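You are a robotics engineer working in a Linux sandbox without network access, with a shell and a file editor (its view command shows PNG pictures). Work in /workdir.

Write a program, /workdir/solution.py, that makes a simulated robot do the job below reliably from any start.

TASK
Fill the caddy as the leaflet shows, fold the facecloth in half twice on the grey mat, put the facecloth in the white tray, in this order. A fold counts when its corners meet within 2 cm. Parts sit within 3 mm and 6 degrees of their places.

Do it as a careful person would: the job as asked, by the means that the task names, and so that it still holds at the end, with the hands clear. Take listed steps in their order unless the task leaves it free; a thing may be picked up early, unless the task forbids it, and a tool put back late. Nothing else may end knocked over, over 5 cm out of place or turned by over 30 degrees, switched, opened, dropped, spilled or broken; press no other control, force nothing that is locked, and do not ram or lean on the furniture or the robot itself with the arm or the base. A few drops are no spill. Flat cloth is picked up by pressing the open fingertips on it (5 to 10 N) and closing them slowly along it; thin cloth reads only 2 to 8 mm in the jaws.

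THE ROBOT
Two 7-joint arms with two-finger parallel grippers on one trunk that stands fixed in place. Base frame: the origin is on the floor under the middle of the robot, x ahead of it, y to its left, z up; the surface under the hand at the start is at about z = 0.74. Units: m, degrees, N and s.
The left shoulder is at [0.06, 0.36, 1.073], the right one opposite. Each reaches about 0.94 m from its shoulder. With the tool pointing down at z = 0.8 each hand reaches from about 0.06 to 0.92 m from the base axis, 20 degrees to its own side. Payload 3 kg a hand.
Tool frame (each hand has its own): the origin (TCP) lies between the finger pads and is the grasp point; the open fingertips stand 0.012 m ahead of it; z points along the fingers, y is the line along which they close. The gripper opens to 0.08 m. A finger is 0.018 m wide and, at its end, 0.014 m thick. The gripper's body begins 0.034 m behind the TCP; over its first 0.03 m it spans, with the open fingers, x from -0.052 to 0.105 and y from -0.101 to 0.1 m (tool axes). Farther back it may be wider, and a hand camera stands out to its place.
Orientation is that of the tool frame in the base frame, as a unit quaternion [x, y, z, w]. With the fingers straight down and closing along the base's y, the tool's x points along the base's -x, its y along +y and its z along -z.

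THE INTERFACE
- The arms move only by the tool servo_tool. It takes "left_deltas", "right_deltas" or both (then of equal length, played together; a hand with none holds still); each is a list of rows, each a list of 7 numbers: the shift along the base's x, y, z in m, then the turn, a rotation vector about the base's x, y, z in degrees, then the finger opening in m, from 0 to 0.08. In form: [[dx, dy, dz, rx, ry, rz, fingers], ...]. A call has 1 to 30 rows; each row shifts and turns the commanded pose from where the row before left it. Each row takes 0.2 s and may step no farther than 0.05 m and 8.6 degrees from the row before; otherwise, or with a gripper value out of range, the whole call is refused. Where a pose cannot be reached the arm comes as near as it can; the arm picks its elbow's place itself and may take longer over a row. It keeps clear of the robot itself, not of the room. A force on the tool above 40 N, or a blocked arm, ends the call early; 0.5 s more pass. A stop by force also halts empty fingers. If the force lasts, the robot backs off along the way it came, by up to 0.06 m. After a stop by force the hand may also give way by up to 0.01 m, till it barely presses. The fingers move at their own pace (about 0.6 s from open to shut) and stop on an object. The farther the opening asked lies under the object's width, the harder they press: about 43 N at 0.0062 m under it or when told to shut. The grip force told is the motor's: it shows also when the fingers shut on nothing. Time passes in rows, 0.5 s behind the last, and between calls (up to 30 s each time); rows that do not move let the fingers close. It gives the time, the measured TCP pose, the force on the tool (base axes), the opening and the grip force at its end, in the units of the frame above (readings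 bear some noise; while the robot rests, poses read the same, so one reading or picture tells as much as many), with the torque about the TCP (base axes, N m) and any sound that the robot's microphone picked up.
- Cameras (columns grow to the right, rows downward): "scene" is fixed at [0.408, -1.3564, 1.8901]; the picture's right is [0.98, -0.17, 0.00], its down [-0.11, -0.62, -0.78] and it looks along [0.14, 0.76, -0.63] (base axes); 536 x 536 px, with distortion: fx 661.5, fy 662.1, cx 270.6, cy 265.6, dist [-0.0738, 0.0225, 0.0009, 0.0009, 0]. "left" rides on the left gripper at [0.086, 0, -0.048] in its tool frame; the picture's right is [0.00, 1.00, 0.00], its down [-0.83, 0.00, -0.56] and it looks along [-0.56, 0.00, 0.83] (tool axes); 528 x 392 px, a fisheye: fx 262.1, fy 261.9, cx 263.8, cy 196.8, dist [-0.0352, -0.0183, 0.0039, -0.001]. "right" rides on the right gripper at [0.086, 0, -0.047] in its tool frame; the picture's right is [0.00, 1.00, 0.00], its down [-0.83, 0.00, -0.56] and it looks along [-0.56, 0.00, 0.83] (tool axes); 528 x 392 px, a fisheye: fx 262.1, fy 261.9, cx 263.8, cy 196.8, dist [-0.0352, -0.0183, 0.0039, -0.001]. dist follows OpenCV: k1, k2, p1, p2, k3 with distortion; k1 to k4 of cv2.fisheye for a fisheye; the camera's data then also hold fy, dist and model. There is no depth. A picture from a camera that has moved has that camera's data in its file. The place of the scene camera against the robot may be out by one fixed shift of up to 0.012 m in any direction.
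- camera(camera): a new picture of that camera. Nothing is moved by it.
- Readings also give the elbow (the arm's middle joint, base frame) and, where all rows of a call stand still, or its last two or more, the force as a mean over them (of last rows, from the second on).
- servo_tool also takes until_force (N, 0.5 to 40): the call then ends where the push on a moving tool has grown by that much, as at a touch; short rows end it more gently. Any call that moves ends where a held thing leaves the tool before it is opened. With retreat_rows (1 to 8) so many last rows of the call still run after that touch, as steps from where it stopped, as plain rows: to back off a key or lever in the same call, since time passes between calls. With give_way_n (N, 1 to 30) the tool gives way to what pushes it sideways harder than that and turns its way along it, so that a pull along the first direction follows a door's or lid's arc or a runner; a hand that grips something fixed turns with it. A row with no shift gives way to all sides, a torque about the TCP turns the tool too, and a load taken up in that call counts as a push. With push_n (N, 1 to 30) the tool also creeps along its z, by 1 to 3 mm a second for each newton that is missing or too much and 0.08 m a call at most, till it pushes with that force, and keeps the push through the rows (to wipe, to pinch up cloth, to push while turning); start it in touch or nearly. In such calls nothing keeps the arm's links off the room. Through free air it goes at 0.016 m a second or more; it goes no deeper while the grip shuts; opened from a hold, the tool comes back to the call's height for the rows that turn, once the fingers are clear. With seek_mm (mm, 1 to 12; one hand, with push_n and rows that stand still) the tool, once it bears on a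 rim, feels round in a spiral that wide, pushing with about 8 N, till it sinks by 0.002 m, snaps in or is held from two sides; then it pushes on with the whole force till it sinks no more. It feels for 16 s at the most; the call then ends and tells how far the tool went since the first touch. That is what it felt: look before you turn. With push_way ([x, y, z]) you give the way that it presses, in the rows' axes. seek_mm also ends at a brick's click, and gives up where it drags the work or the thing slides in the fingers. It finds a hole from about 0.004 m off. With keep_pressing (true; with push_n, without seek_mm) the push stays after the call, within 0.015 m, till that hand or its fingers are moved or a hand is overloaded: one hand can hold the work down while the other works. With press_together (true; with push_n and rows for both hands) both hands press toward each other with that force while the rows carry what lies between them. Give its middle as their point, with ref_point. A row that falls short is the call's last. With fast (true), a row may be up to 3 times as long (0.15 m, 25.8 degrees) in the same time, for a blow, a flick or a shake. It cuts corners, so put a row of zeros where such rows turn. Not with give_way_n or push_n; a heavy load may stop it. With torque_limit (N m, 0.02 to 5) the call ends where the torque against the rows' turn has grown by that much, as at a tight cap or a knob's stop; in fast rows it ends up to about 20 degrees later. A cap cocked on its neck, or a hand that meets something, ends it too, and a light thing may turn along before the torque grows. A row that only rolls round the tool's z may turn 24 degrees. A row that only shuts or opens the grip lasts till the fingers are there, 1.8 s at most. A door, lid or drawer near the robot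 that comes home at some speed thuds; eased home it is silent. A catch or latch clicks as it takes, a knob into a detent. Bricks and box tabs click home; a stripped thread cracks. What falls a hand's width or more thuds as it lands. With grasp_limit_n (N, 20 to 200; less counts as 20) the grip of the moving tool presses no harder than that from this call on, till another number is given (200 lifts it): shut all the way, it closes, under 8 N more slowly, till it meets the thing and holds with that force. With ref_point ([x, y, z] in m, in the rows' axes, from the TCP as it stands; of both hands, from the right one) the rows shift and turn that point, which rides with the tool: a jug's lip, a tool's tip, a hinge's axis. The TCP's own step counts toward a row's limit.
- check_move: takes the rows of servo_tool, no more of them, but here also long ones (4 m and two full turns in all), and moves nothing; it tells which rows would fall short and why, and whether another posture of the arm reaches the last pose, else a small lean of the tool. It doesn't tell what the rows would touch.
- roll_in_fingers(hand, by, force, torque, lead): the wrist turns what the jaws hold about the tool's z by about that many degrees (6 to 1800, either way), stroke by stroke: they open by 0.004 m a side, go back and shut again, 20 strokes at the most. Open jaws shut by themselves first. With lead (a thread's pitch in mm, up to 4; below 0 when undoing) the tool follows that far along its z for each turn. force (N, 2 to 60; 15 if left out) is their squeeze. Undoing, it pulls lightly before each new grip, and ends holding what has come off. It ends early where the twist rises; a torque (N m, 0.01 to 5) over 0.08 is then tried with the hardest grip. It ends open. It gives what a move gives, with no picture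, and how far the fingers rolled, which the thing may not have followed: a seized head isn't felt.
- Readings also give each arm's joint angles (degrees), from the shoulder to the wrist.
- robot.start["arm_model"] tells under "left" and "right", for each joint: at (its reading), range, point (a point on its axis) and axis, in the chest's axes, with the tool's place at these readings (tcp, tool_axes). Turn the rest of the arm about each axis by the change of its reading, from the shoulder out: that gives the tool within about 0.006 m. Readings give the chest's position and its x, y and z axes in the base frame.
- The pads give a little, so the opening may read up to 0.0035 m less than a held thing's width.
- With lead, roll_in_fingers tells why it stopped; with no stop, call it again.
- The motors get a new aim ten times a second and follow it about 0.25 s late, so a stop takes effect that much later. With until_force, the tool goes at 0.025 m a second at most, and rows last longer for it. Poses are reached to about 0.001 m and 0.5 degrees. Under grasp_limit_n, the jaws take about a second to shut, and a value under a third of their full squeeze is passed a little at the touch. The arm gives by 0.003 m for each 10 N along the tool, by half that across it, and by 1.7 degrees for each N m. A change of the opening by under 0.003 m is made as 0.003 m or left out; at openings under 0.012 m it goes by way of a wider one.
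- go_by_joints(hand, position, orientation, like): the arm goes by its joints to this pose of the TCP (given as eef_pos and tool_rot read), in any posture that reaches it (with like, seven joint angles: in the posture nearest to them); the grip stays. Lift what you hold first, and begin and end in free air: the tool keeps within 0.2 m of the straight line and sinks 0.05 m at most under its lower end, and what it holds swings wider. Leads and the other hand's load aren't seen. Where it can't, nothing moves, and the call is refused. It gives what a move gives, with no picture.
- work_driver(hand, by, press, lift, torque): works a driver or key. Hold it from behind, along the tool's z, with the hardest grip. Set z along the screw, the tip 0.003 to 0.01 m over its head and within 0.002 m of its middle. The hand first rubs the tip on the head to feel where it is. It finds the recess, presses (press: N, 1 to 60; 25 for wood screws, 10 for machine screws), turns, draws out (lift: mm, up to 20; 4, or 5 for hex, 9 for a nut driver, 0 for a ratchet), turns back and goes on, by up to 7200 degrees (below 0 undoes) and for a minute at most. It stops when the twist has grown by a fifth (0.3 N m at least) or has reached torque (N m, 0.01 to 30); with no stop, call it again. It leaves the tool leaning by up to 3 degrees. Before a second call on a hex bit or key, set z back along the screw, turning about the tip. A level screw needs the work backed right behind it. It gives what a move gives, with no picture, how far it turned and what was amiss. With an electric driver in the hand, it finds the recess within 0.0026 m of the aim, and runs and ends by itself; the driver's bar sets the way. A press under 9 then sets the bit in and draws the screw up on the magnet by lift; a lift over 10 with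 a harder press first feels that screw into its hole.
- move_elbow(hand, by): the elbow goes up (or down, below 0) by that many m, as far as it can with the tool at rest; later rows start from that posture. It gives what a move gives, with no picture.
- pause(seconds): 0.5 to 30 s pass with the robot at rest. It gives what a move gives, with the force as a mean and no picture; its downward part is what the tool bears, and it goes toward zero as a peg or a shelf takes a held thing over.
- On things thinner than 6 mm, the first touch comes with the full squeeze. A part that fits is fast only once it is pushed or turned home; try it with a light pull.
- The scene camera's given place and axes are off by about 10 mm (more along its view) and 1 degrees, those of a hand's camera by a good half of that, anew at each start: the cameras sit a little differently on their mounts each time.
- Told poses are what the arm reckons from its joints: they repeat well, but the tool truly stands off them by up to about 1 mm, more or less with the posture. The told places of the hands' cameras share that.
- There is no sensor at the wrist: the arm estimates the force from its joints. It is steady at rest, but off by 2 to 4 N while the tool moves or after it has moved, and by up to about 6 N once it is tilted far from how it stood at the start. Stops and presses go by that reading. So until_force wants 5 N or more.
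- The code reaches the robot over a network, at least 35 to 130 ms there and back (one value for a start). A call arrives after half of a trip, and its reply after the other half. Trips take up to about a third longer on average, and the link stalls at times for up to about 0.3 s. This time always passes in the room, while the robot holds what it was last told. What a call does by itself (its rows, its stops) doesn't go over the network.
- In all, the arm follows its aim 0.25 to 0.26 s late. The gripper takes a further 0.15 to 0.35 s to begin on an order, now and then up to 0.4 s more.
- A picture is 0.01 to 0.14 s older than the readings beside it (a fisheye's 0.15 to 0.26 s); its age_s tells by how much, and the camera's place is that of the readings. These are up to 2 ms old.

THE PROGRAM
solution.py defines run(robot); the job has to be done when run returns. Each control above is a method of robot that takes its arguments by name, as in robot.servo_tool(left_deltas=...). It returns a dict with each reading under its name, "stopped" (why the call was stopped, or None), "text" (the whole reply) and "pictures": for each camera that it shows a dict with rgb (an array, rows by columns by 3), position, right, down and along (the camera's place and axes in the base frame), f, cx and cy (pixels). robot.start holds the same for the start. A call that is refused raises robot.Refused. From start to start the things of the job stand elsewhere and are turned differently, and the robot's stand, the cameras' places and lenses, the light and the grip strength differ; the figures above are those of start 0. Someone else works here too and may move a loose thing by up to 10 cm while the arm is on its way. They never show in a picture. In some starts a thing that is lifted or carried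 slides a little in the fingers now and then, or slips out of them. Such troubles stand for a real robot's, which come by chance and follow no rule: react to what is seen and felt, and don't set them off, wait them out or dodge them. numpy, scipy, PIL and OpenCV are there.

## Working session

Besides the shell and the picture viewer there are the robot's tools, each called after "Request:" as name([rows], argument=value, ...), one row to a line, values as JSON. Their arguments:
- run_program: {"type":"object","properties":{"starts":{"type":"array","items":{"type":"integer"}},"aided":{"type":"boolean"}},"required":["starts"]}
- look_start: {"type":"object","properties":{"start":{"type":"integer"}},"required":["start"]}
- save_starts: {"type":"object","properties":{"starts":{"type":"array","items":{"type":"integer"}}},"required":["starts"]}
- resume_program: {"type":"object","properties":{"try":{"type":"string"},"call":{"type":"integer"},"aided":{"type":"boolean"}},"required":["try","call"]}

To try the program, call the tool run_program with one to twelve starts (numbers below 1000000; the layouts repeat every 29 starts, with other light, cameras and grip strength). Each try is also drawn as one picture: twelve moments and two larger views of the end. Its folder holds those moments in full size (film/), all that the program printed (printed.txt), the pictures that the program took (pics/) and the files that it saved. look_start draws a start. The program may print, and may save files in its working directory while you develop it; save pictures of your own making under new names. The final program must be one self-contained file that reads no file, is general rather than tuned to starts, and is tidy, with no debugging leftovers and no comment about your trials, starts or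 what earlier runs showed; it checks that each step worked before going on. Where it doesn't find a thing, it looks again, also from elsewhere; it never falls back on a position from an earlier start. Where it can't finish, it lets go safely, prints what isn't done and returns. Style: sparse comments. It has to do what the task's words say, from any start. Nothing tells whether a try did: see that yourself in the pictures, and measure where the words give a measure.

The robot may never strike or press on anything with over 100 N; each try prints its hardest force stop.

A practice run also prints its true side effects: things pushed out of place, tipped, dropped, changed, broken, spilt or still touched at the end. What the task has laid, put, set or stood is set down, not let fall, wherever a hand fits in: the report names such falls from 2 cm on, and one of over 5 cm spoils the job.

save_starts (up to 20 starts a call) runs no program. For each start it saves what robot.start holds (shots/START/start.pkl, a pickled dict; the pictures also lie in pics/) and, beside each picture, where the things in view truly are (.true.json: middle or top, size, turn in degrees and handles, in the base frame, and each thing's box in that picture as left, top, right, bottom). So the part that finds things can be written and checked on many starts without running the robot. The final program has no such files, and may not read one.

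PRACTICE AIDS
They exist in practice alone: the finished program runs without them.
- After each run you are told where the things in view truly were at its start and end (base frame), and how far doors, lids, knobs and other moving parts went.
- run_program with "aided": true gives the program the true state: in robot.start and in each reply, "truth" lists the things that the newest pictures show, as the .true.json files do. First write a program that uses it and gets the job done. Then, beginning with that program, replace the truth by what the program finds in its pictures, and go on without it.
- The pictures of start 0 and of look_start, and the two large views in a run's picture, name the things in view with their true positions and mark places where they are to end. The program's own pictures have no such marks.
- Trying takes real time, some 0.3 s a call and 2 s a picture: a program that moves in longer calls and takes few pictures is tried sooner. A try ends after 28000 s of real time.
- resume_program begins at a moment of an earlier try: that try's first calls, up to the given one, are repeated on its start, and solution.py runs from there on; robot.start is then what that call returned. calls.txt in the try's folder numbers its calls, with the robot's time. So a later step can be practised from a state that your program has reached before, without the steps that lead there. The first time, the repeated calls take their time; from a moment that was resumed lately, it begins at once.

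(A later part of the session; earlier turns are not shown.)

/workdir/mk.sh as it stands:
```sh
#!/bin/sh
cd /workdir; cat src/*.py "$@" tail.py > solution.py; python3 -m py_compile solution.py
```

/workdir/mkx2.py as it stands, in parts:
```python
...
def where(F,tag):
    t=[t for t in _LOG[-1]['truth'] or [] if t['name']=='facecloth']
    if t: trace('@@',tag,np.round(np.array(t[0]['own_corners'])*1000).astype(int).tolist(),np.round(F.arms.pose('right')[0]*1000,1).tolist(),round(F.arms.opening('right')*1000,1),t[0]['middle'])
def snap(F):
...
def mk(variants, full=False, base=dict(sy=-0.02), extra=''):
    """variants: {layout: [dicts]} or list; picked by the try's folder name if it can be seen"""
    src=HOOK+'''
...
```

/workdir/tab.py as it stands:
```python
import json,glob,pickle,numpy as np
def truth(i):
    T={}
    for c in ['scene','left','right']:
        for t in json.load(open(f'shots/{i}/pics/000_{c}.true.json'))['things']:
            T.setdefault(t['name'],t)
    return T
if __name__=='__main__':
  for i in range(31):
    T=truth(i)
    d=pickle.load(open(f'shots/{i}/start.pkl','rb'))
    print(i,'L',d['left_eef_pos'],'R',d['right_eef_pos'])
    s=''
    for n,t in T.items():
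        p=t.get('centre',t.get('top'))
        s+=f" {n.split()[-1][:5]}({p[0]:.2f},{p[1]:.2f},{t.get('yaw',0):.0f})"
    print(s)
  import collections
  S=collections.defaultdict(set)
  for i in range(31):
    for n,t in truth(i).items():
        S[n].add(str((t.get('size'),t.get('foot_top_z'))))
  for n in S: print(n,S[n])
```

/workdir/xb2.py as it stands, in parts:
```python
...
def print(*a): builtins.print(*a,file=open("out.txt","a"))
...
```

```bash
cd /workdir && cat > wh.py <<'E'
import glob,sys,numpy as np
def arr(l): return np.array(eval(l[l.index('[['):l.index(']]')+2]),float)
for r in sys.argv[1:]:
  out=[]
  for d in sorted(glob.glob(f'runs/{int(r):03d}_*')):
    L=open(d+'/out.txt').read().split('\n')
    var=[l for l in L if ' VAR ' in l][0].split()[2]
    k=[i for i,l in enumerate(L) if '%% clamp 1' in l]
    if not k: print(d,'none'); continue
    k=k[-1]; T=arr([l for l in L[:k] if ' ## 1' in l][-1]); T1=arr([l for l in L[:k] if ' ## 1' in l][0]); P=arr([l for l in L[:k] if ' outline 1' in l][-1])
    o='%s %s y%d L%d R%d d%d far%.1f'%(var,d.split('start')[1],T[0,1],(T1[0]-T1[3])[0],(T1[1]-T1[2])[0],arr(L[k])[1,0],P[3,0]-T[0,0])
    for l in L[k:]:
        if ' @@ ' in l:
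            c=arr(l); tag=l.split()[2]; p=np.array(eval(l[l.index(']]')+3:].split(']')[0]+']'))
            o+=' |%s mv%d'%(tag,(c[3]-T[3,0])[0]) if tag in('top','down','end') else ' |'+tag
            if tag!='top': o+=' %d,%d z%d,%d'%(c[1,0]-c[3,0],c[2,0]-c[3,0],c[1,2]-740,c[2,2]-740)
    m=[l for l in L[k:] if ' ## 2' in l]
    if m: M=arr(m[0]); o+=' => y %d,%d x %d,%d,%d M%.0f'%(*(M-M[3])[1:3,0],*-(M-M[3])[:3,1],max(np.linalg.norm(a-b) for a in M for b in M))
    out.append(o)
  print('\n'.join(sorted(out)))
E
python3 wh.py $(ls runs | tail -1 | cut -c1-3)
```

```text
{step:0.01,slack:0.005,short:0.018,ga:-0.0045} 3007 y30 L-11 R-4 d-14 far0.8
{step:0.01,slack:0.005,short:0.018,ga:-0.0045} 413 y-47 L-10 R-2 d-15 far-1.3
{step:0.01,slack:0.005,short:0.018,ga:-0.0045} 415 y19 L-11 R-5 d-16 far1.8
{step:0.01,slack:0.005,short:0.018,ga:-0.0045} 423 y-26 L-10 R-3 d-15 far0.8
{step:0.01,slack:0.005,short:0.018,ga:-0.0045} 425 y-44 L-10 R-4 d-18 far1.0
{step:0.01,slack:0.01,ga:-0.0045} 3001 y-44 L-10 R-3 d-18 far2.4
{step:0.01,slack:0.01,ga:-0.0045} 3010 y27 L-11 R-3 d-16 far1.4
{step:0.01,slack:0.01,ga:-0.0045} 409 y-30 L-12 R-5 d-14 far1.5
{step:0.01,slack:0.01,ga:-0.0045} 411 y29 L-11 R-4 d-13 far1.0
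{step:0.01,slack:0.01,ga:-0.0045} 422 y30 L-10 R-2 d-17 far2.8
```

```bash
cd /workdir && sed -i "s/,t\[0\]\['middle'\])/)/" mkx2.py && grep -n "@@" mkx2.py | cut -c1-220; python3 -c "
from mkx2 import mk
A=dict(step=0.01,slack=0.01,ga=-0.008); C=dict(step=0.01,slack=0.005,short=0.018,ga=-0.006)
mk({14:A,7:C,3:A,19:C,5:A,9:C,16:A,20:C,23:A,17:C},base=dict(stop=2))"
```

```text
13:    if t: trace('@@',tag,np.round(np.array(t[0]['own_corners'])*1000).astype(int).tolist(),np.round(F.arms.pose('right')[0]*1000,1).tolist(),round(F.arms.opening('right')*1000,1))
```

Request:
run_program(starts=[3001,413,409,425,411,415,422,3007,3010,423], aided=true)

```text
start 3001: the program ran to its end; ended at 152 s after 65 calls; force stops 0; side effects: none; picture: runs/104_start3001/film.png
truly, at the start (base frame, m): manicure caddy middle [0.82, 0.175, 0.752], turned -93.0 degrees; hand mist bottle middle [0.655, 0.064, 0.783], turned -158.0 degrees; cotton pad jar middle [0.716, 0.367, 0.765], turned -76.0 degrees; buffer block middle [0.652, 0.151, 0.782], turned -165.0 degrees; hand balm tub middle [0.641, 0.231, 0.766], turned -68.0 degrees; finger bowl middle [0.56, 0.382, 0.757], turned -40.0 degrees; cuticle oil dropper middle [0.583, 0.189, 0.775], turned -34.0 degrees; scrubbing brush middle [0.574, 0.106, 0.752], turned -91.0 degrees; wooden jar lid middle [0.655, -0.453, 0.753], turned -117.0 degrees; facecloth middle [0.706, -0.186, 0.743], its own corners [[0.537, -0.055, 0.743], [0.584, -0.352, 0.743], [0.865, -0.313, 0.743], [0.818, -0.016, 0.744]], 100% lying open; grey mat top [0.695, -0.16, 0.74], turned -90.0 degrees; tray top [0.832, -0.497, 0.744], turned -96.0 degrees
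truly, at the end (base frame, m): manicure caddy middle [0.82, 0.175, 0.752], turned -93.0 degrees; hand mist bottle middle [0.655, 0.064, 0.783], turned -158.0 degrees; cotton pad jar middle [0.716, 0.367, 0.765], turned -76.0 degrees; buffer block middle [0.652, 0.151, 0.782], turned -165.0 degrees; hand balm tub middle [0.641, 0.231, 0.766], turned -68.0 degrees; finger bowl middle [0.56, 0.382, 0.757], turned -40.0 degrees; cuticle oil dropper middle [0.583, 0.189, 0.775], turned -34.0 degrees; scrubbing brush middle [0.574, 0.106, 0.752], turned -91.0 degrees; wooden jar lid middle [0.655, -0.453, 0.753], turned -117.0 degrees; facecloth middle [0.706, -0.115, 0.753], its own corners [[0.791, -0.069, 0.747], [0.774, -0.047, 0.751], [0.779, -0.05, 0.759], [0.773, -0.045, 0.743]], 29% lying open; grey mat top [0.695, -0.16, 0.74], turned -90.0 degrees; tray top [0.832, -0.497, 0.744], turned -96.0 degrees; white tray middle [0.832, -0.497, 0.755], turned -96.0 degrees

start 413: the program ran to its end; ended at 154 s after 66 calls; force stops 0; side effects: none; picture: runs/104_start413/film.png
truly, at the start (base frame, m): manicure caddy middle [0.803, 0.163, 0.752], turned 81.0 degrees; hand mist bottle middle [0.731, 0.386, 0.783], turned -117.0 degrees; cotton pad jar middle [0.666, 0.211, 0.765], turned 91.0 degrees; buffer block middle [0.659, 0.341, 0.782], turned -15.0 degrees; hand balm tub middle [0.634, 0.101, 0.766], turned 119.0 degrees; finger bowl middle [0.569, 0.308, 0.757], turned 112.0 degrees; cuticle oil dropper middle [0.639, 0.275, 0.775], turned -141.0 degrees; scrubbing brush middle [0.569, 0.164, 0.752], turned -78.0 degrees; wooden jar lid middle [0.664, -0.465, 0.753], turned 122.0 degrees; facecloth middle [0.719, -0.202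, 0.743], its own corners [[0.572, -0.046, 0.743], [0.573, -0.347, 0.743], [0.856, -0.352, 0.743], [0.856, -0.051, 0.744]], 100% lying open; grey mat top [0.695, -0.16, 0.74], turned -90.0 degrees; tray top [0.84, -0.488, 0.744], turned -106.0 degrees
truly, at the end (base frame, m): manicure caddy middle [0.803, 0.163, 0.752], turned 81.0 degrees; hand mist bottle middle [0.731, 0.386, 0.783], turned -117.0 degrees; cotton pad jar middle [0.666, 0.211, 0.765], turned 91.0 degrees; buffer block middle [0.659, 0.341, 0.782], turned -15.0 degrees; hand balm tub middle [0.634, 0.101, 0.766], turned 119.0 degrees; finger bowl middle [0.569, 0.308, 0.757], turned 112.0 degrees; cuticle oil dropper middle [0.639, 0.275, 0.775], turned -141.0 degrees; scrubbing brush middle [0.569, 0.164, 0.752], turned -78.0 degrees; wooden jar lid middle [0.664, -0.465, 0.753], turned 122.0 degrees; facecloth middle [0.703, -0.113, 0.752], its own corners [[0.78, -0.044, 0.749], [0.775, -0.047, 0.757], [0.768, -0.05, 0.761], [0.776, -0.052, 0.743]], 27% lying open; grey mat top [0.695, -0.16, 0.74], turned -90.0 degrees; tray top [0.84, -0.488, 0.744], turned -106.0 degrees; white tray middle [0.84, -0.488, 0.755], turned -106.0 degrees

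start 409: the program ran to its end; ended at 153 s after 65 calls; force stops 0; side effects: none; picture: runs/104_start409/film.png
truly, at the start (base frame, m): manicure caddy middle [0.776, 0.211, 0.752], turned -96.0 degrees; hand mist bottle middle [0.568, 0.383, 0.783], turned 156.0 degrees; cotton pad jar middle [0.571, 0.227, 0.765], turned 38.0 degrees; buffer block middle [0.747, 0.382, 0.782], turned 96.0 degrees; hand balm tub middle [0.645, 0.261, 0.766], turned 168.0 degrees; finger bowl middle [0.561, 0.314, 0.757], turned -100.0 degrees; cuticle oil dropper middle [0.657, 0.135, 0.775], turned 173.0 degrees; scrubbing brush middle [0.562, 0.109, 0.752], turned -53.0 degrees; wooden jar lid middle [0.581, -0.396, 0.753], turned -5.0 degrees; facecloth middle [0.739, -0.105, 0.743], its own corners [[0.591, 0.05, 0.743], [0.594, -0.252, 0.743], [0.878, -0.254, 0.743], [0.874, 0.047, 0.744]], 100% lying open; grey mat top [0.695, -0.11, 0.74], turned -90.0 degrees; tray top [0.822, -0.437, 0.744], turned -79.0 degrees; white tray middle [0.822, -0.437, 0.755], turned -79.0 degrees
truly, at the end (base frame, m): manicure caddy middle [0.776, 0.211, 0.752], turned -96.0 degrees; hand mist bottle middle [0.568, 0.383, 0.783], turned 156.0 degrees; cotton pad jar middle [0.571, 0.227, 0.765], turned 38.0 degrees; buffer block middle [0.747, 0.382, 0.782], turned 96.0 degrees; hand balm tub middle [0.645, 0.261, 0.766], turned 168.0 degrees; finger bowl middle [0.561, 0.314, 0.757], turned -100.0 degrees; cuticle oil dropper middle [0.657, 0.135, 0.775], turned 173.0 degrees; scrubbing brush middle [0.562, 0.109, 0.752], turned -53.0 degrees; wooden jar lid middle [0.581, -0.396, 0.753], turned -5.0 degrees; facecloth middle [0.703, -0.107, 0.752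], its own corners [[0.784, -0.054, 0.749], [0.767, -0.045, 0.756], [0.767, -0.031, 0.757], [0.775, -0.03, 0.743]], 30% lying open; grey mat top [0.695, -0.11, 0.74], turned -90.0 degrees; tray top [0.822, -0.437, 0.744], turned -79.0 degrees; white tray middle [0.822, -0.437, 0.755], turned -79.0 degrees

start 425: the program ran to its end; ended at 189 s after 84 calls; force stops 0; side effects: none; picture: runs/104_start425/film.png
truly, at the start (base frame, m): manicure caddy middle [0.801, 0.151, 0.752], turned -94.0 degrees; hand mist bottle middle [0.829, 0.358, 0.783], turned 142.0 degrees; cotton pad jar middle [0.59, 0.208, 0.765], turned -98.0 degrees; buffer block middle [0.675, 0.191, 0.782], turned -67.0 degrees; hand balm tub middle [0.643, 0.285, 0.766], turned -86.0 degrees; finger bowl middle [0.515, 0.296, 0.757], turned 120.0 degrees; cuticle oil dropper middle [0.714, 0.328, 0.775], turned 121.0 degrees; scrubbing brush middle [0.621, 0.051, 0.752], turned -73.0 degrees; wooden jar lid middle [0.615, -0.397, 0.753], turned 50.0 degrees; facecloth middle [0.713, -0.152, 0.743], its own corners [[0.592, 0.024, 0.743], [0.547, -0.273, 0.743], [0.826, -0.321, 0.743], [0.87, -0.023, 0.744]], 100% lying open; grey mat top [0.695, -0.16, 0.74], turned -90.0 degrees; tray top [0.792, -0.474, 0.744], turned -102.0 degrees; white tray middle [0.792, -0.474, 0.755], turned -102.0 degrees
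truly, at the end (base frame, m): manicure caddy middle [0.801, 0.151, 0.752], turned -94.0 degrees; hand mist bottle middle [0.829, 0.358, 0.783], turned 142.0 degrees; cotton pad jar middle [0.59, 0.208, 0.765], turned -98.0 degrees; buffer block middle [0.675, 0.191, 0.782], turned -67.0 degrees; hand balm tub middle [0.643, 0.285, 0.766], turned -86.0 degrees; finger bowl middle [0.515, 0.296, 0.757], turned 120.0 degrees; cuticle oil dropper middle [0.714, 0.328, 0.775], turned 121.0 degrees; scrubbing brush middle [0.621, 0.051, 0.752], turned -73.0 degrees; wooden jar lid middle [0.615, -0.397, 0.753], turned 50.0 degrees; facecloth middle [0.707, -0.111, 0.752], its own corners [[0.787, -0.043, 0.749], [0.779, -0.046, 0.757], [0.771, -0.05, 0.762], [0.782, -0.055, 0.743]], 27% lying open; grey mat top [0.695, -0.16, 0.74], turned -90.0 degrees; tray top [0.792, -0.474, 0.744], turned -102.0 degrees; white tray middle [0.792, -0.474, 0.755], turned -102.0 degrees

start 411: the program ran to its end; ended at 158 s after 66 calls; force stops 0; side effects: none; picture: runs/104_start411/film.png
truly, at the start (base frame, m): manicure caddy middle [0.818, 0.366, 0.752], turned -85.0 degrees; hand mist bottle middle [0.643, 0.298, 0.783], turned 116.0 degrees; cotton pad jar middle [0.635, 0.431, 0.765], turned -77.0 degrees; buffer block middle [0.594, 0.527, 0.782], turned -106.0 degrees; hand balm tub middle [0.557, 0.369, 0.766], turned -144.0 degrees; finger bowl middle [0.58, 0.612, 0.757], turned 117.0 degrees; cuticle oil dropper middle [0.561, 0.285, 0.775], turned 55.0 degrees; scrubbing brush middle [0.808, 0.573, 0.752], turned -81.0 degrees; wooden jar lid middle [0.584, -0.189, 0.753], turned -175.0 degrees; facecloth middle [0.741, 0.045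, 0.743], its own corners [[0.599, 0.205, 0.743], [0.59, -0.096, 0.743], [0.873, -0.11, 0.743], [0.882, 0.191, 0.744]], 100% lying open; grey mat top [0.695, 0.04, 0.74], turned -90.0 degrees; tray top [0.77, -0.32, 0.744], turned -68.0 degrees; white tray middle [0.77, -0.32, 0.755], turned -68.0 degrees
truly, at the end (base frame, m): manicure caddy middle [0.818, 0.366, 0.752], turned -85.0 degrees; hand mist bottle middle [0.643, 0.298, 0.783], turned 116.0 degrees; cotton pad jar middle [0.635, 0.431, 0.765], turned -77.0 degrees; buffer block middle [0.594, 0.527, 0.782], turned -106.0 degrees; hand balm tub middle [0.557, 0.369, 0.766], turned -144.0 degrees; finger bowl middle [0.58, 0.612, 0.757], turned 117.0 degrees; cuticle oil dropper middle [0.561, 0.285, 0.775], turned 55.0 degrees; scrubbing brush middle [0.808, 0.573, 0.752], turned -81.0 degrees; wooden jar lid middle [0.584, -0.189, 0.753], turned -175.0 degrees; facecloth middle [0.702, -0.047, 0.752], its own corners [[0.784, 0.005, 0.747], [0.768, 0.021, 0.754], [0.773, 0.017, 0.76], [0.765, 0.029, 0.743]], 28% lying open; grey mat top [0.695, 0.04, 0.74], turned -90.0 degrees; tray top [0.77, -0.32, 0.744], turned -68.0 degrees; white tray middle [0.77, -0.32, 0.755], turned -68.0 degrees

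start 415: the program ran to its end; ended at 149 s after 66 calls; force stops 0; side effects: none; picture: runs/104_start415/film.png
truly, at the start (base frame, m): manicure caddy middle [0.823, 0.326, 0.752], turned 90.0 degrees; hand mist bottle middle [0.581, 0.398, 0.783], turned 177.0 degrees; cotton pad jar middle [0.674, 0.418, 0.765], turned -111.0 degrees; buffer block middle [0.714, 0.274, 0.782], turned 125.0 degrees; hand balm tub middle [0.787, 0.144, 0.766], turned -58.0 degrees; finger bowl middle [0.676, 0.145, 0.757], turned 105.0 degrees; cuticle oil dropper middle [0.591, 0.186, 0.775], turned -161.0 degrees; scrubbing brush middle [0.592, 0.309, 0.752], turned 111.0 degrees; wooden jar lid middle [0.555, -0.436, 0.753], turned -141.0 degrees; facecloth middle [0.734, -0.079, 0.743], its own corners [[0.598, 0.086, 0.743], [0.578, -0.214, 0.743], [0.861, -0.238, 0.743], [0.88, 0.062, 0.744]], 100% lying open; grey mat top [0.695, -0.06, 0.74], turned -90.0 degrees; tray top [0.739, -0.363, 0.744], turned -74.0 degrees
truly, at the end (base frame, m): manicure caddy middle [0.823, 0.326, 0.752], turned 90.0 degrees; hand mist bottle middle [0.581, 0.398, 0.783], turned 177.0 degrees; cotton pad jar middle [0.674, 0.418, 0.765], turned -111.0 degrees; buffer block middle [0.714, 0.274, 0.782], turned 125.0 degrees; hand balm tub middle [0.787, 0.144, 0.766], turned -58.0 degrees; finger bowl middle [0.676, 0.145, 0.757], turned 105.0 degrees; cuticle oil dropper middle [0.591, 0.186, 0.775], turned -161.0 degrees; scrubbing brush middle [0.592, 0.309, 0.752], turned 111.0 degrees; wooden jar lid middle [0.555, -0.436, 0.753], turned -141.0 degrees; facecloth middle [0.712, -0.05, 0.753], its own corners [[0.79, 0.019, 0.749], [0.782, 0.017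, 0.757], [0.777, 0.014, 0.762], [0.785, 0.012, 0.743]], 27% lying open; grey mat top [0.695, -0.06, 0.74], turned -90.0 degrees; tray top [0.739, -0.363, 0.744], turned -74.0 degrees; white tray middle [0.739, -0.363, 0.755], turned -74.0 degrees

start 422: the program ran to its end; ended at 150 s after 65 calls; force stops 0; side effects: none; picture: runs/104_start422/film.png
truly, at the start (base frame, m): manicure caddy middle [0.752, 0.221, 0.752], turned 92.0 degrees; hand mist bottle middle [0.841, 0.385, 0.783], turned 78.0 degrees; cotton pad jar middle [0.812, 0.491, 0.765], turned -120.0 degrees; buffer block middle [0.749, 0.4, 0.782], turned 4.0 degrees; hand balm tub middle [0.564, 0.354, 0.766], turned 49.0 degrees; finger bowl middle [0.578, 0.503, 0.757], turned -29.0 degrees; cuticle oil dropper middle [0.62, 0.294, 0.775], turned -128.0 degrees; scrubbing brush middle [0.598, 0.151, 0.752], turned 126.0 degrees; wooden jar lid middle [0.593, -0.416, 0.753], turned -78.0 degrees; facecloth middle [0.707, -0.082, 0.743], its own corners [[0.543, 0.056, 0.743], [0.579, -0.243, 0.743], [0.861, -0.215, 0.743], [0.826, 0.083, 0.744]], 100% lying open; grey mat top [0.695, -0.06, 0.74], turned -90.0 degrees; tray top [0.788, -0.383, 0.744], turned -72.0 degrees; white tray middle [0.788, -0.383, 0.755], turned -72.0 degrees
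truly, at the end (base frame, m): manicure caddy middle [0.752, 0.221, 0.752], turned 92.0 degrees; hand mist bottle middle [0.841, 0.385, 0.783], turned 78.0 degrees; cotton pad jar middle [0.812, 0.491, 0.765], turned -120.0 degrees; buffer block middle [0.749, 0.4, 0.782], turned 4.0 degrees; hand balm tub middle [0.564, 0.354, 0.766], turned 49.0 degrees; finger bowl middle [0.578, 0.503, 0.757], turned -29.0 degrees; cuticle oil dropper middle [0.62, 0.294, 0.775], turned -128.0 degrees; scrubbing brush middle [0.598, 0.151, 0.752], turned 126.0 degrees; wooden jar lid middle [0.593, -0.416, 0.753], turned -78.0 degrees; facecloth middle [0.706, -0.052, 0.753], its own corners [[0.787, 0.001, 0.747], [0.774, 0.017, 0.753], [0.778, 0.014, 0.76], [0.772, 0.021, 0.743]], 29% lying open; grey mat top [0.695, -0.06, 0.74], turned -90.0 degrees; tray top [0.788, -0.383, 0.744], turned -72.0 degrees; white tray middle [0.788, -0.383, 0.755], turned -72.0 degrees

start 3007: the program ran to its end; ended at 155 s after 67 calls; force stops 0; side effects: none; picture: runs/104_start3007/film.png
truly, at the start (base frame, m): manicure caddy middle [0.846, 0.371, 0.752], turned 89.0 degrees; hand mist bottle middle [0.745, 0.457, 0.783], turned -81.0 degrees; cotton pad jar middle [0.789, 0.578, 0.765], turned 2.0 degrees; buffer block middle [0.651, 0.233, 0.782], turned -4.0 degrees; hand balm tub middle [0.715, 0.239, 0.766], turned -69.0 degrees; finger bowl middle [0.62, 0.525, 0.757], turned 3.0 degrees; cuticle oil dropper middle [0.676, 0.429, 0.775], turned 143.0 degrees; scrubbing brush middle [0.673, 0.369, 0.752], turned 167.0 degrees; wooden jar lid middle [0.614, -0.297, 0.753], turned -117.0 degrees; facecloth middle [0.769, 0.021, 0.743], its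 own corners [[0.63, 0.184, 0.743], [0.615, -0.117, 0.743], [0.898, -0.136, 0.743], [0.913, 0.164, 0.744]], 100% lying open; grey mat top [0.745, 0.04, 0.74], turned -90.0 degrees; tray top [0.787, -0.31, 0.744], turned -93.0 degrees
truly, at the end (base frame, m): manicure caddy middle [0.846, 0.371, 0.752], turned 89.0 degrees; hand mist bottle middle [0.745, 0.457, 0.783], turned -81.0 degrees; cotton pad jar middle [0.789, 0.578, 0.765], turned 2.0 degrees; buffer block middle [0.651, 0.233, 0.782], turned -4.0 degrees; hand balm tub middle [0.715, 0.239, 0.766], turned -69.0 degrees; finger bowl middle [0.62, 0.525, 0.757], turned 3.0 degrees; cuticle oil dropper middle [0.676, 0.429, 0.775], turned 143.0 degrees; scrubbing brush middle [0.673, 0.369, 0.752], turned 167.0 degrees; wooden jar lid middle [0.614, -0.297, 0.753], turned -117.0 degrees; facecloth middle [0.751, -0.049, 0.752], its own corners [[0.841, 0.008, 0.747], [0.807, 0.021, 0.754], [0.81, 0.016, 0.76], [0.821, 0.032, 0.743]], 30% lying open; grey mat top [0.745, 0.04, 0.74], turned -90.0 degrees; tray top [0.787, -0.31, 0.744], turned -93.0 degrees; white tray middle [0.787, -0.31, 0.755], turned -93.0 degrees

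start 3010: the program ran to its end; ended at 155 s after 66 calls; force stops 0; side effects: none; picture: runs/104_start3010/film.png
truly, at the start (base frame, m): manicure caddy middle [0.792, 0.383, 0.752], turned -93.0 degrees; hand mist bottle middle [0.63, 0.521, 0.783], turned 171.0 degrees; cotton pad jar middle [0.652, 0.334, 0.765], turned -125.0 degrees; buffer block middle [0.659, 0.246, 0.782], turned -154.0 degrees; hand balm tub middle [0.665, 0.435, 0.766], turned 70.0 degrees; finger bowl middle [0.722, 0.555, 0.757], turned -92.0 degrees; cuticle oil dropper middle [0.56, 0.239, 0.775], turned 11.0 degrees; scrubbing brush middle [0.565, 0.346, 0.752], turned 65.0 degrees; wooden jar lid middle [0.611, -0.345, 0.753], turned -136.0 degrees; facecloth middle [0.733, 0.01, 0.743], its own corners [[0.574, 0.154, 0.743], [0.599, -0.146, 0.743], [0.882, -0.129, 0.743], [0.857, 0.171, 0.744]], 100% lying open; grey mat top [0.695, 0.04, 0.74], turned -90.0 degrees; tray top [0.809, -0.289, 0.744], turned -118.0 degrees
truly, at the end (base frame, m): manicure caddy middle [0.792, 0.383, 0.752], turned -93.0 degrees; hand mist bottle middle [0.63, 0.521, 0.783], turned 171.0 degrees; cotton pad jar middle [0.652, 0.334, 0.765], turned -125.0 degrees; buffer block middle [0.659, 0.246, 0.782], turned -154.0 degrees; hand balm tub middle [0.665, 0.435, 0.766], turned 70.0 degrees; finger bowl middle [0.722, 0.555, 0.757], turned -92.0 degrees; cuticle oil dropper middle [0.56, 0.239, 0.775], turned 11.0 degrees; scrubbing brush middle [0.565, 0.346, 0.752], turned 65.0 degrees; wooden jar lid middle [0.611, -0.345, 0.753], turned -136.0 degrees; facecloth middle [0.703, -0.05, 0.752], its own corners [[0.785, 0.005, 0.747], [0.772, 0.016, 0.755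], [0.776, 0.012, 0.761], [0.767, 0.028, 0.743]], 28% lying open; grey mat top [0.695, 0.04, 0.74], turned -90.0 degrees; tray top [0.809, -0.289, 0.744], turned -118.0 degrees; white tray middle [0.809, -0.289, 0.755], turned -118.0 degrees

start 423: the program ran to its end; ended at 155 s after 67 calls; force stops 0; side effects: none; picture: runs/104_start423/film.png
truly, at the start (base frame, m): manicure caddy middle [0.835, 0.34, 0.752], turned -87.0 degrees; hand mist bottle middle [0.665, 0.371, 0.783], turned -71.0 degrees; cotton pad jar middle [0.675, 0.274, 0.765], turned -107.0 degrees; buffer block middle [0.804, 0.542, 0.782], turned 50.0 degrees; hand balm tub middle [0.689, 0.184, 0.766], turned -1.0 degrees; finger bowl middle [0.66, 0.518, 0.757], turned 9.0 degrees; cuticle oil dropper middle [0.766, 0.18, 0.775], turned -162.0 degrees; scrubbing brush middle [0.608, 0.403, 0.752], turned 86.0 degrees; wooden jar lid middle [0.663, -0.336, 0.753], turned -51.0 degrees; facecloth middle [0.773, -0.036, 0.743], its own corners [[0.626, 0.12, 0.743], [0.626, -0.181, 0.743], [0.91, -0.187, 0.743], [0.91, 0.114, 0.744]], 100% lying open; grey mat top [0.745, -0.01, 0.74], turned -90.0 degrees; tray top [0.857, -0.311, 0.744], turned -95.0 degrees; white tray middle [0.857, -0.311, 0.755], turned -95.0 degrees
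truly, at the end (base frame, m): manicure caddy middle [0.835, 0.34, 0.752], turned -87.0 degrees; hand mist bottle middle [0.665, 0.371, 0.783], turned -71.0 degrees; cotton pad jar middle [0.675, 0.274, 0.765], turned -107.0 degrees; buffer block middle [0.804, 0.542, 0.782], turned 50.0 degrees; hand balm tub middle [0.689, 0.184, 0.766], turned -1.0 degrees; finger bowl middle [0.66, 0.518, 0.757], turned 9.0 degrees; cuticle oil dropper middle [0.766, 0.18, 0.775], turned -162.0 degrees; scrubbing brush middle [0.608, 0.403, 0.752], turned 86.0 degrees; wooden jar lid middle [0.663, -0.336, 0.753], turned -51.0 degrees; facecloth middle [0.76, -0.092, 0.752], its own corners [[0.836, -0.019, 0.749], [0.83, -0.023, 0.757], [0.819, -0.026, 0.761], [0.832, -0.028, 0.743]], 27% lying open; grey mat top [0.745, -0.01, 0.74], turned -90.0 degrees; tray top [0.857, -0.311, 0.744], turned -95.0 degrees; white tray middle [0.857, -0.311, 0.755], turned -95.0 degrees
```

```bash
cd /workdir && python3 wh.py $(ls runs | tail -1 | cut -c1-3)
```

```text
{step:0.01,slack:0.005,short:0.018,ga:-0.006} 3007 y5 L24 R-7 d0 far-12.5 |top mv0 |down mv0 -273,-292 z7,7 |end mv0 -273,-292 z7,7 |open -273,-292 z7,7 |away -273,-292 z7,7 => y -14,-11 x 24,11,16 M36
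{step:0.01,slack:0.005,short:0.018,ga:-0.006} 413 y-45 L-9 R-2 d-16 far-0.1 |top mv0 |down mv0 -296,-299 z3,-2 |end mv0 -296,-299 z3,-2 |open -296,-299 z3,-2 |away -296,-299 z3,-2 => y -1,-8 x -8,-5,-2 M13
{step:0.01,slack:0.005,short:0.018,ga:-0.006} 415 y19 L-7 R-4 d-14 far2.2 |top mv0 |down mv0 -294,-299 z4,0 |end mv0 -294,-299 z4,0 |open -294,-299 z4,0 |away -294,-299 z4,0 => y -3,-8 x -7,-5,-2 M14
{step:0.01,slack:0.005,short:0.018,ga:-0.006} 423 y-23 L-10 R-4 d-15 far1.3 |top mv0 |down mv0 -291,-294 z3,-1 |end mv0 -291,-294 z3,-1 |open -291,-294 z3,-1 |away -291,-294 z3,-1 => y -2,-13 x -9,-5,-2 M18
{step:0.01,slack:0.005,short:0.018,ga:-0.006} 425 y-43 L-12 R-4 d-16 far1.9 |top mv0 |down mv0 -295,-300 z3,0 |end mv0 -295,-300 z3,0 |open -295,-300 z3,0 |away -295,-300 z3,0 => y -3,-11 x -12,-9,-5 M17
{step:0.01,slack:0.01,ga:-0.008} 3001 y-70 L22 R-6 d-4 far-17.5 |top mv0 |down mv0 -283,-301 z6,1 |end mv0 -283,-301 z6,1 |open -283,-301 z6,1 |away -283,-301 z6,1 => y 1,6 x 24,2,5 M30
{step:0.01,slack:0.01,ga:-0.008} 3010 y5 L22 R-5 d-2 far-9.3 |top mv0 |down mv0 -275,-293 z5,-2 |end mv0 -275,-293 z5,-2 |open -275,-293 z5,-2 |away -275,-293 z5,-2 => y 5,9 x 23,12,16 M29
{step:0.01,slack:0.01,ga:-0.008} 409 y-54 L23 R18 d-8 far-13.1 |top mv0 |down mv0 -288,-300 z9,-2 |end mv0 -288,-300 z9,-2 |open -288,-300 z9,-2 |away -288,-300 z9,-2 => y -8,-8 x 24,15,1 M29
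{step:0.01,slack:0.01,ga:-0.008} 411 y6 L24 R-5 d-2 far-13.0 |top mv0 |down mv0 -274,-293 z6,-1 |end mv0 -274,-293 z6,-1 |open -274,-293 z6,-1 |away -274,-293 z6,-1 => y 3,8 x 24,8,12 M31
{step:0.01,slack:0.01,ga:-0.008} 422 y1 L20 R-4 d-5 far-12.6 |top mv-1 |down mv-1 -283,-300 z5,-1 |end mv-1 -283,-300 z5,-1 |open -283,-300 z5,-1 |away -283,-300 z5,-1 => y 2,6 x 20,4,7 M25
```

```bash
cd /workdir && python3 -c "
from mkx2 import mk
mk({},base=dict(stop=3,step=0.01,slack=0.01,ga=-0.0025,quit=1,n=6))"; sed -i "s/        if ' @@ ' in l:/        if 0:/" wh.py
```

```text
(no output)
```

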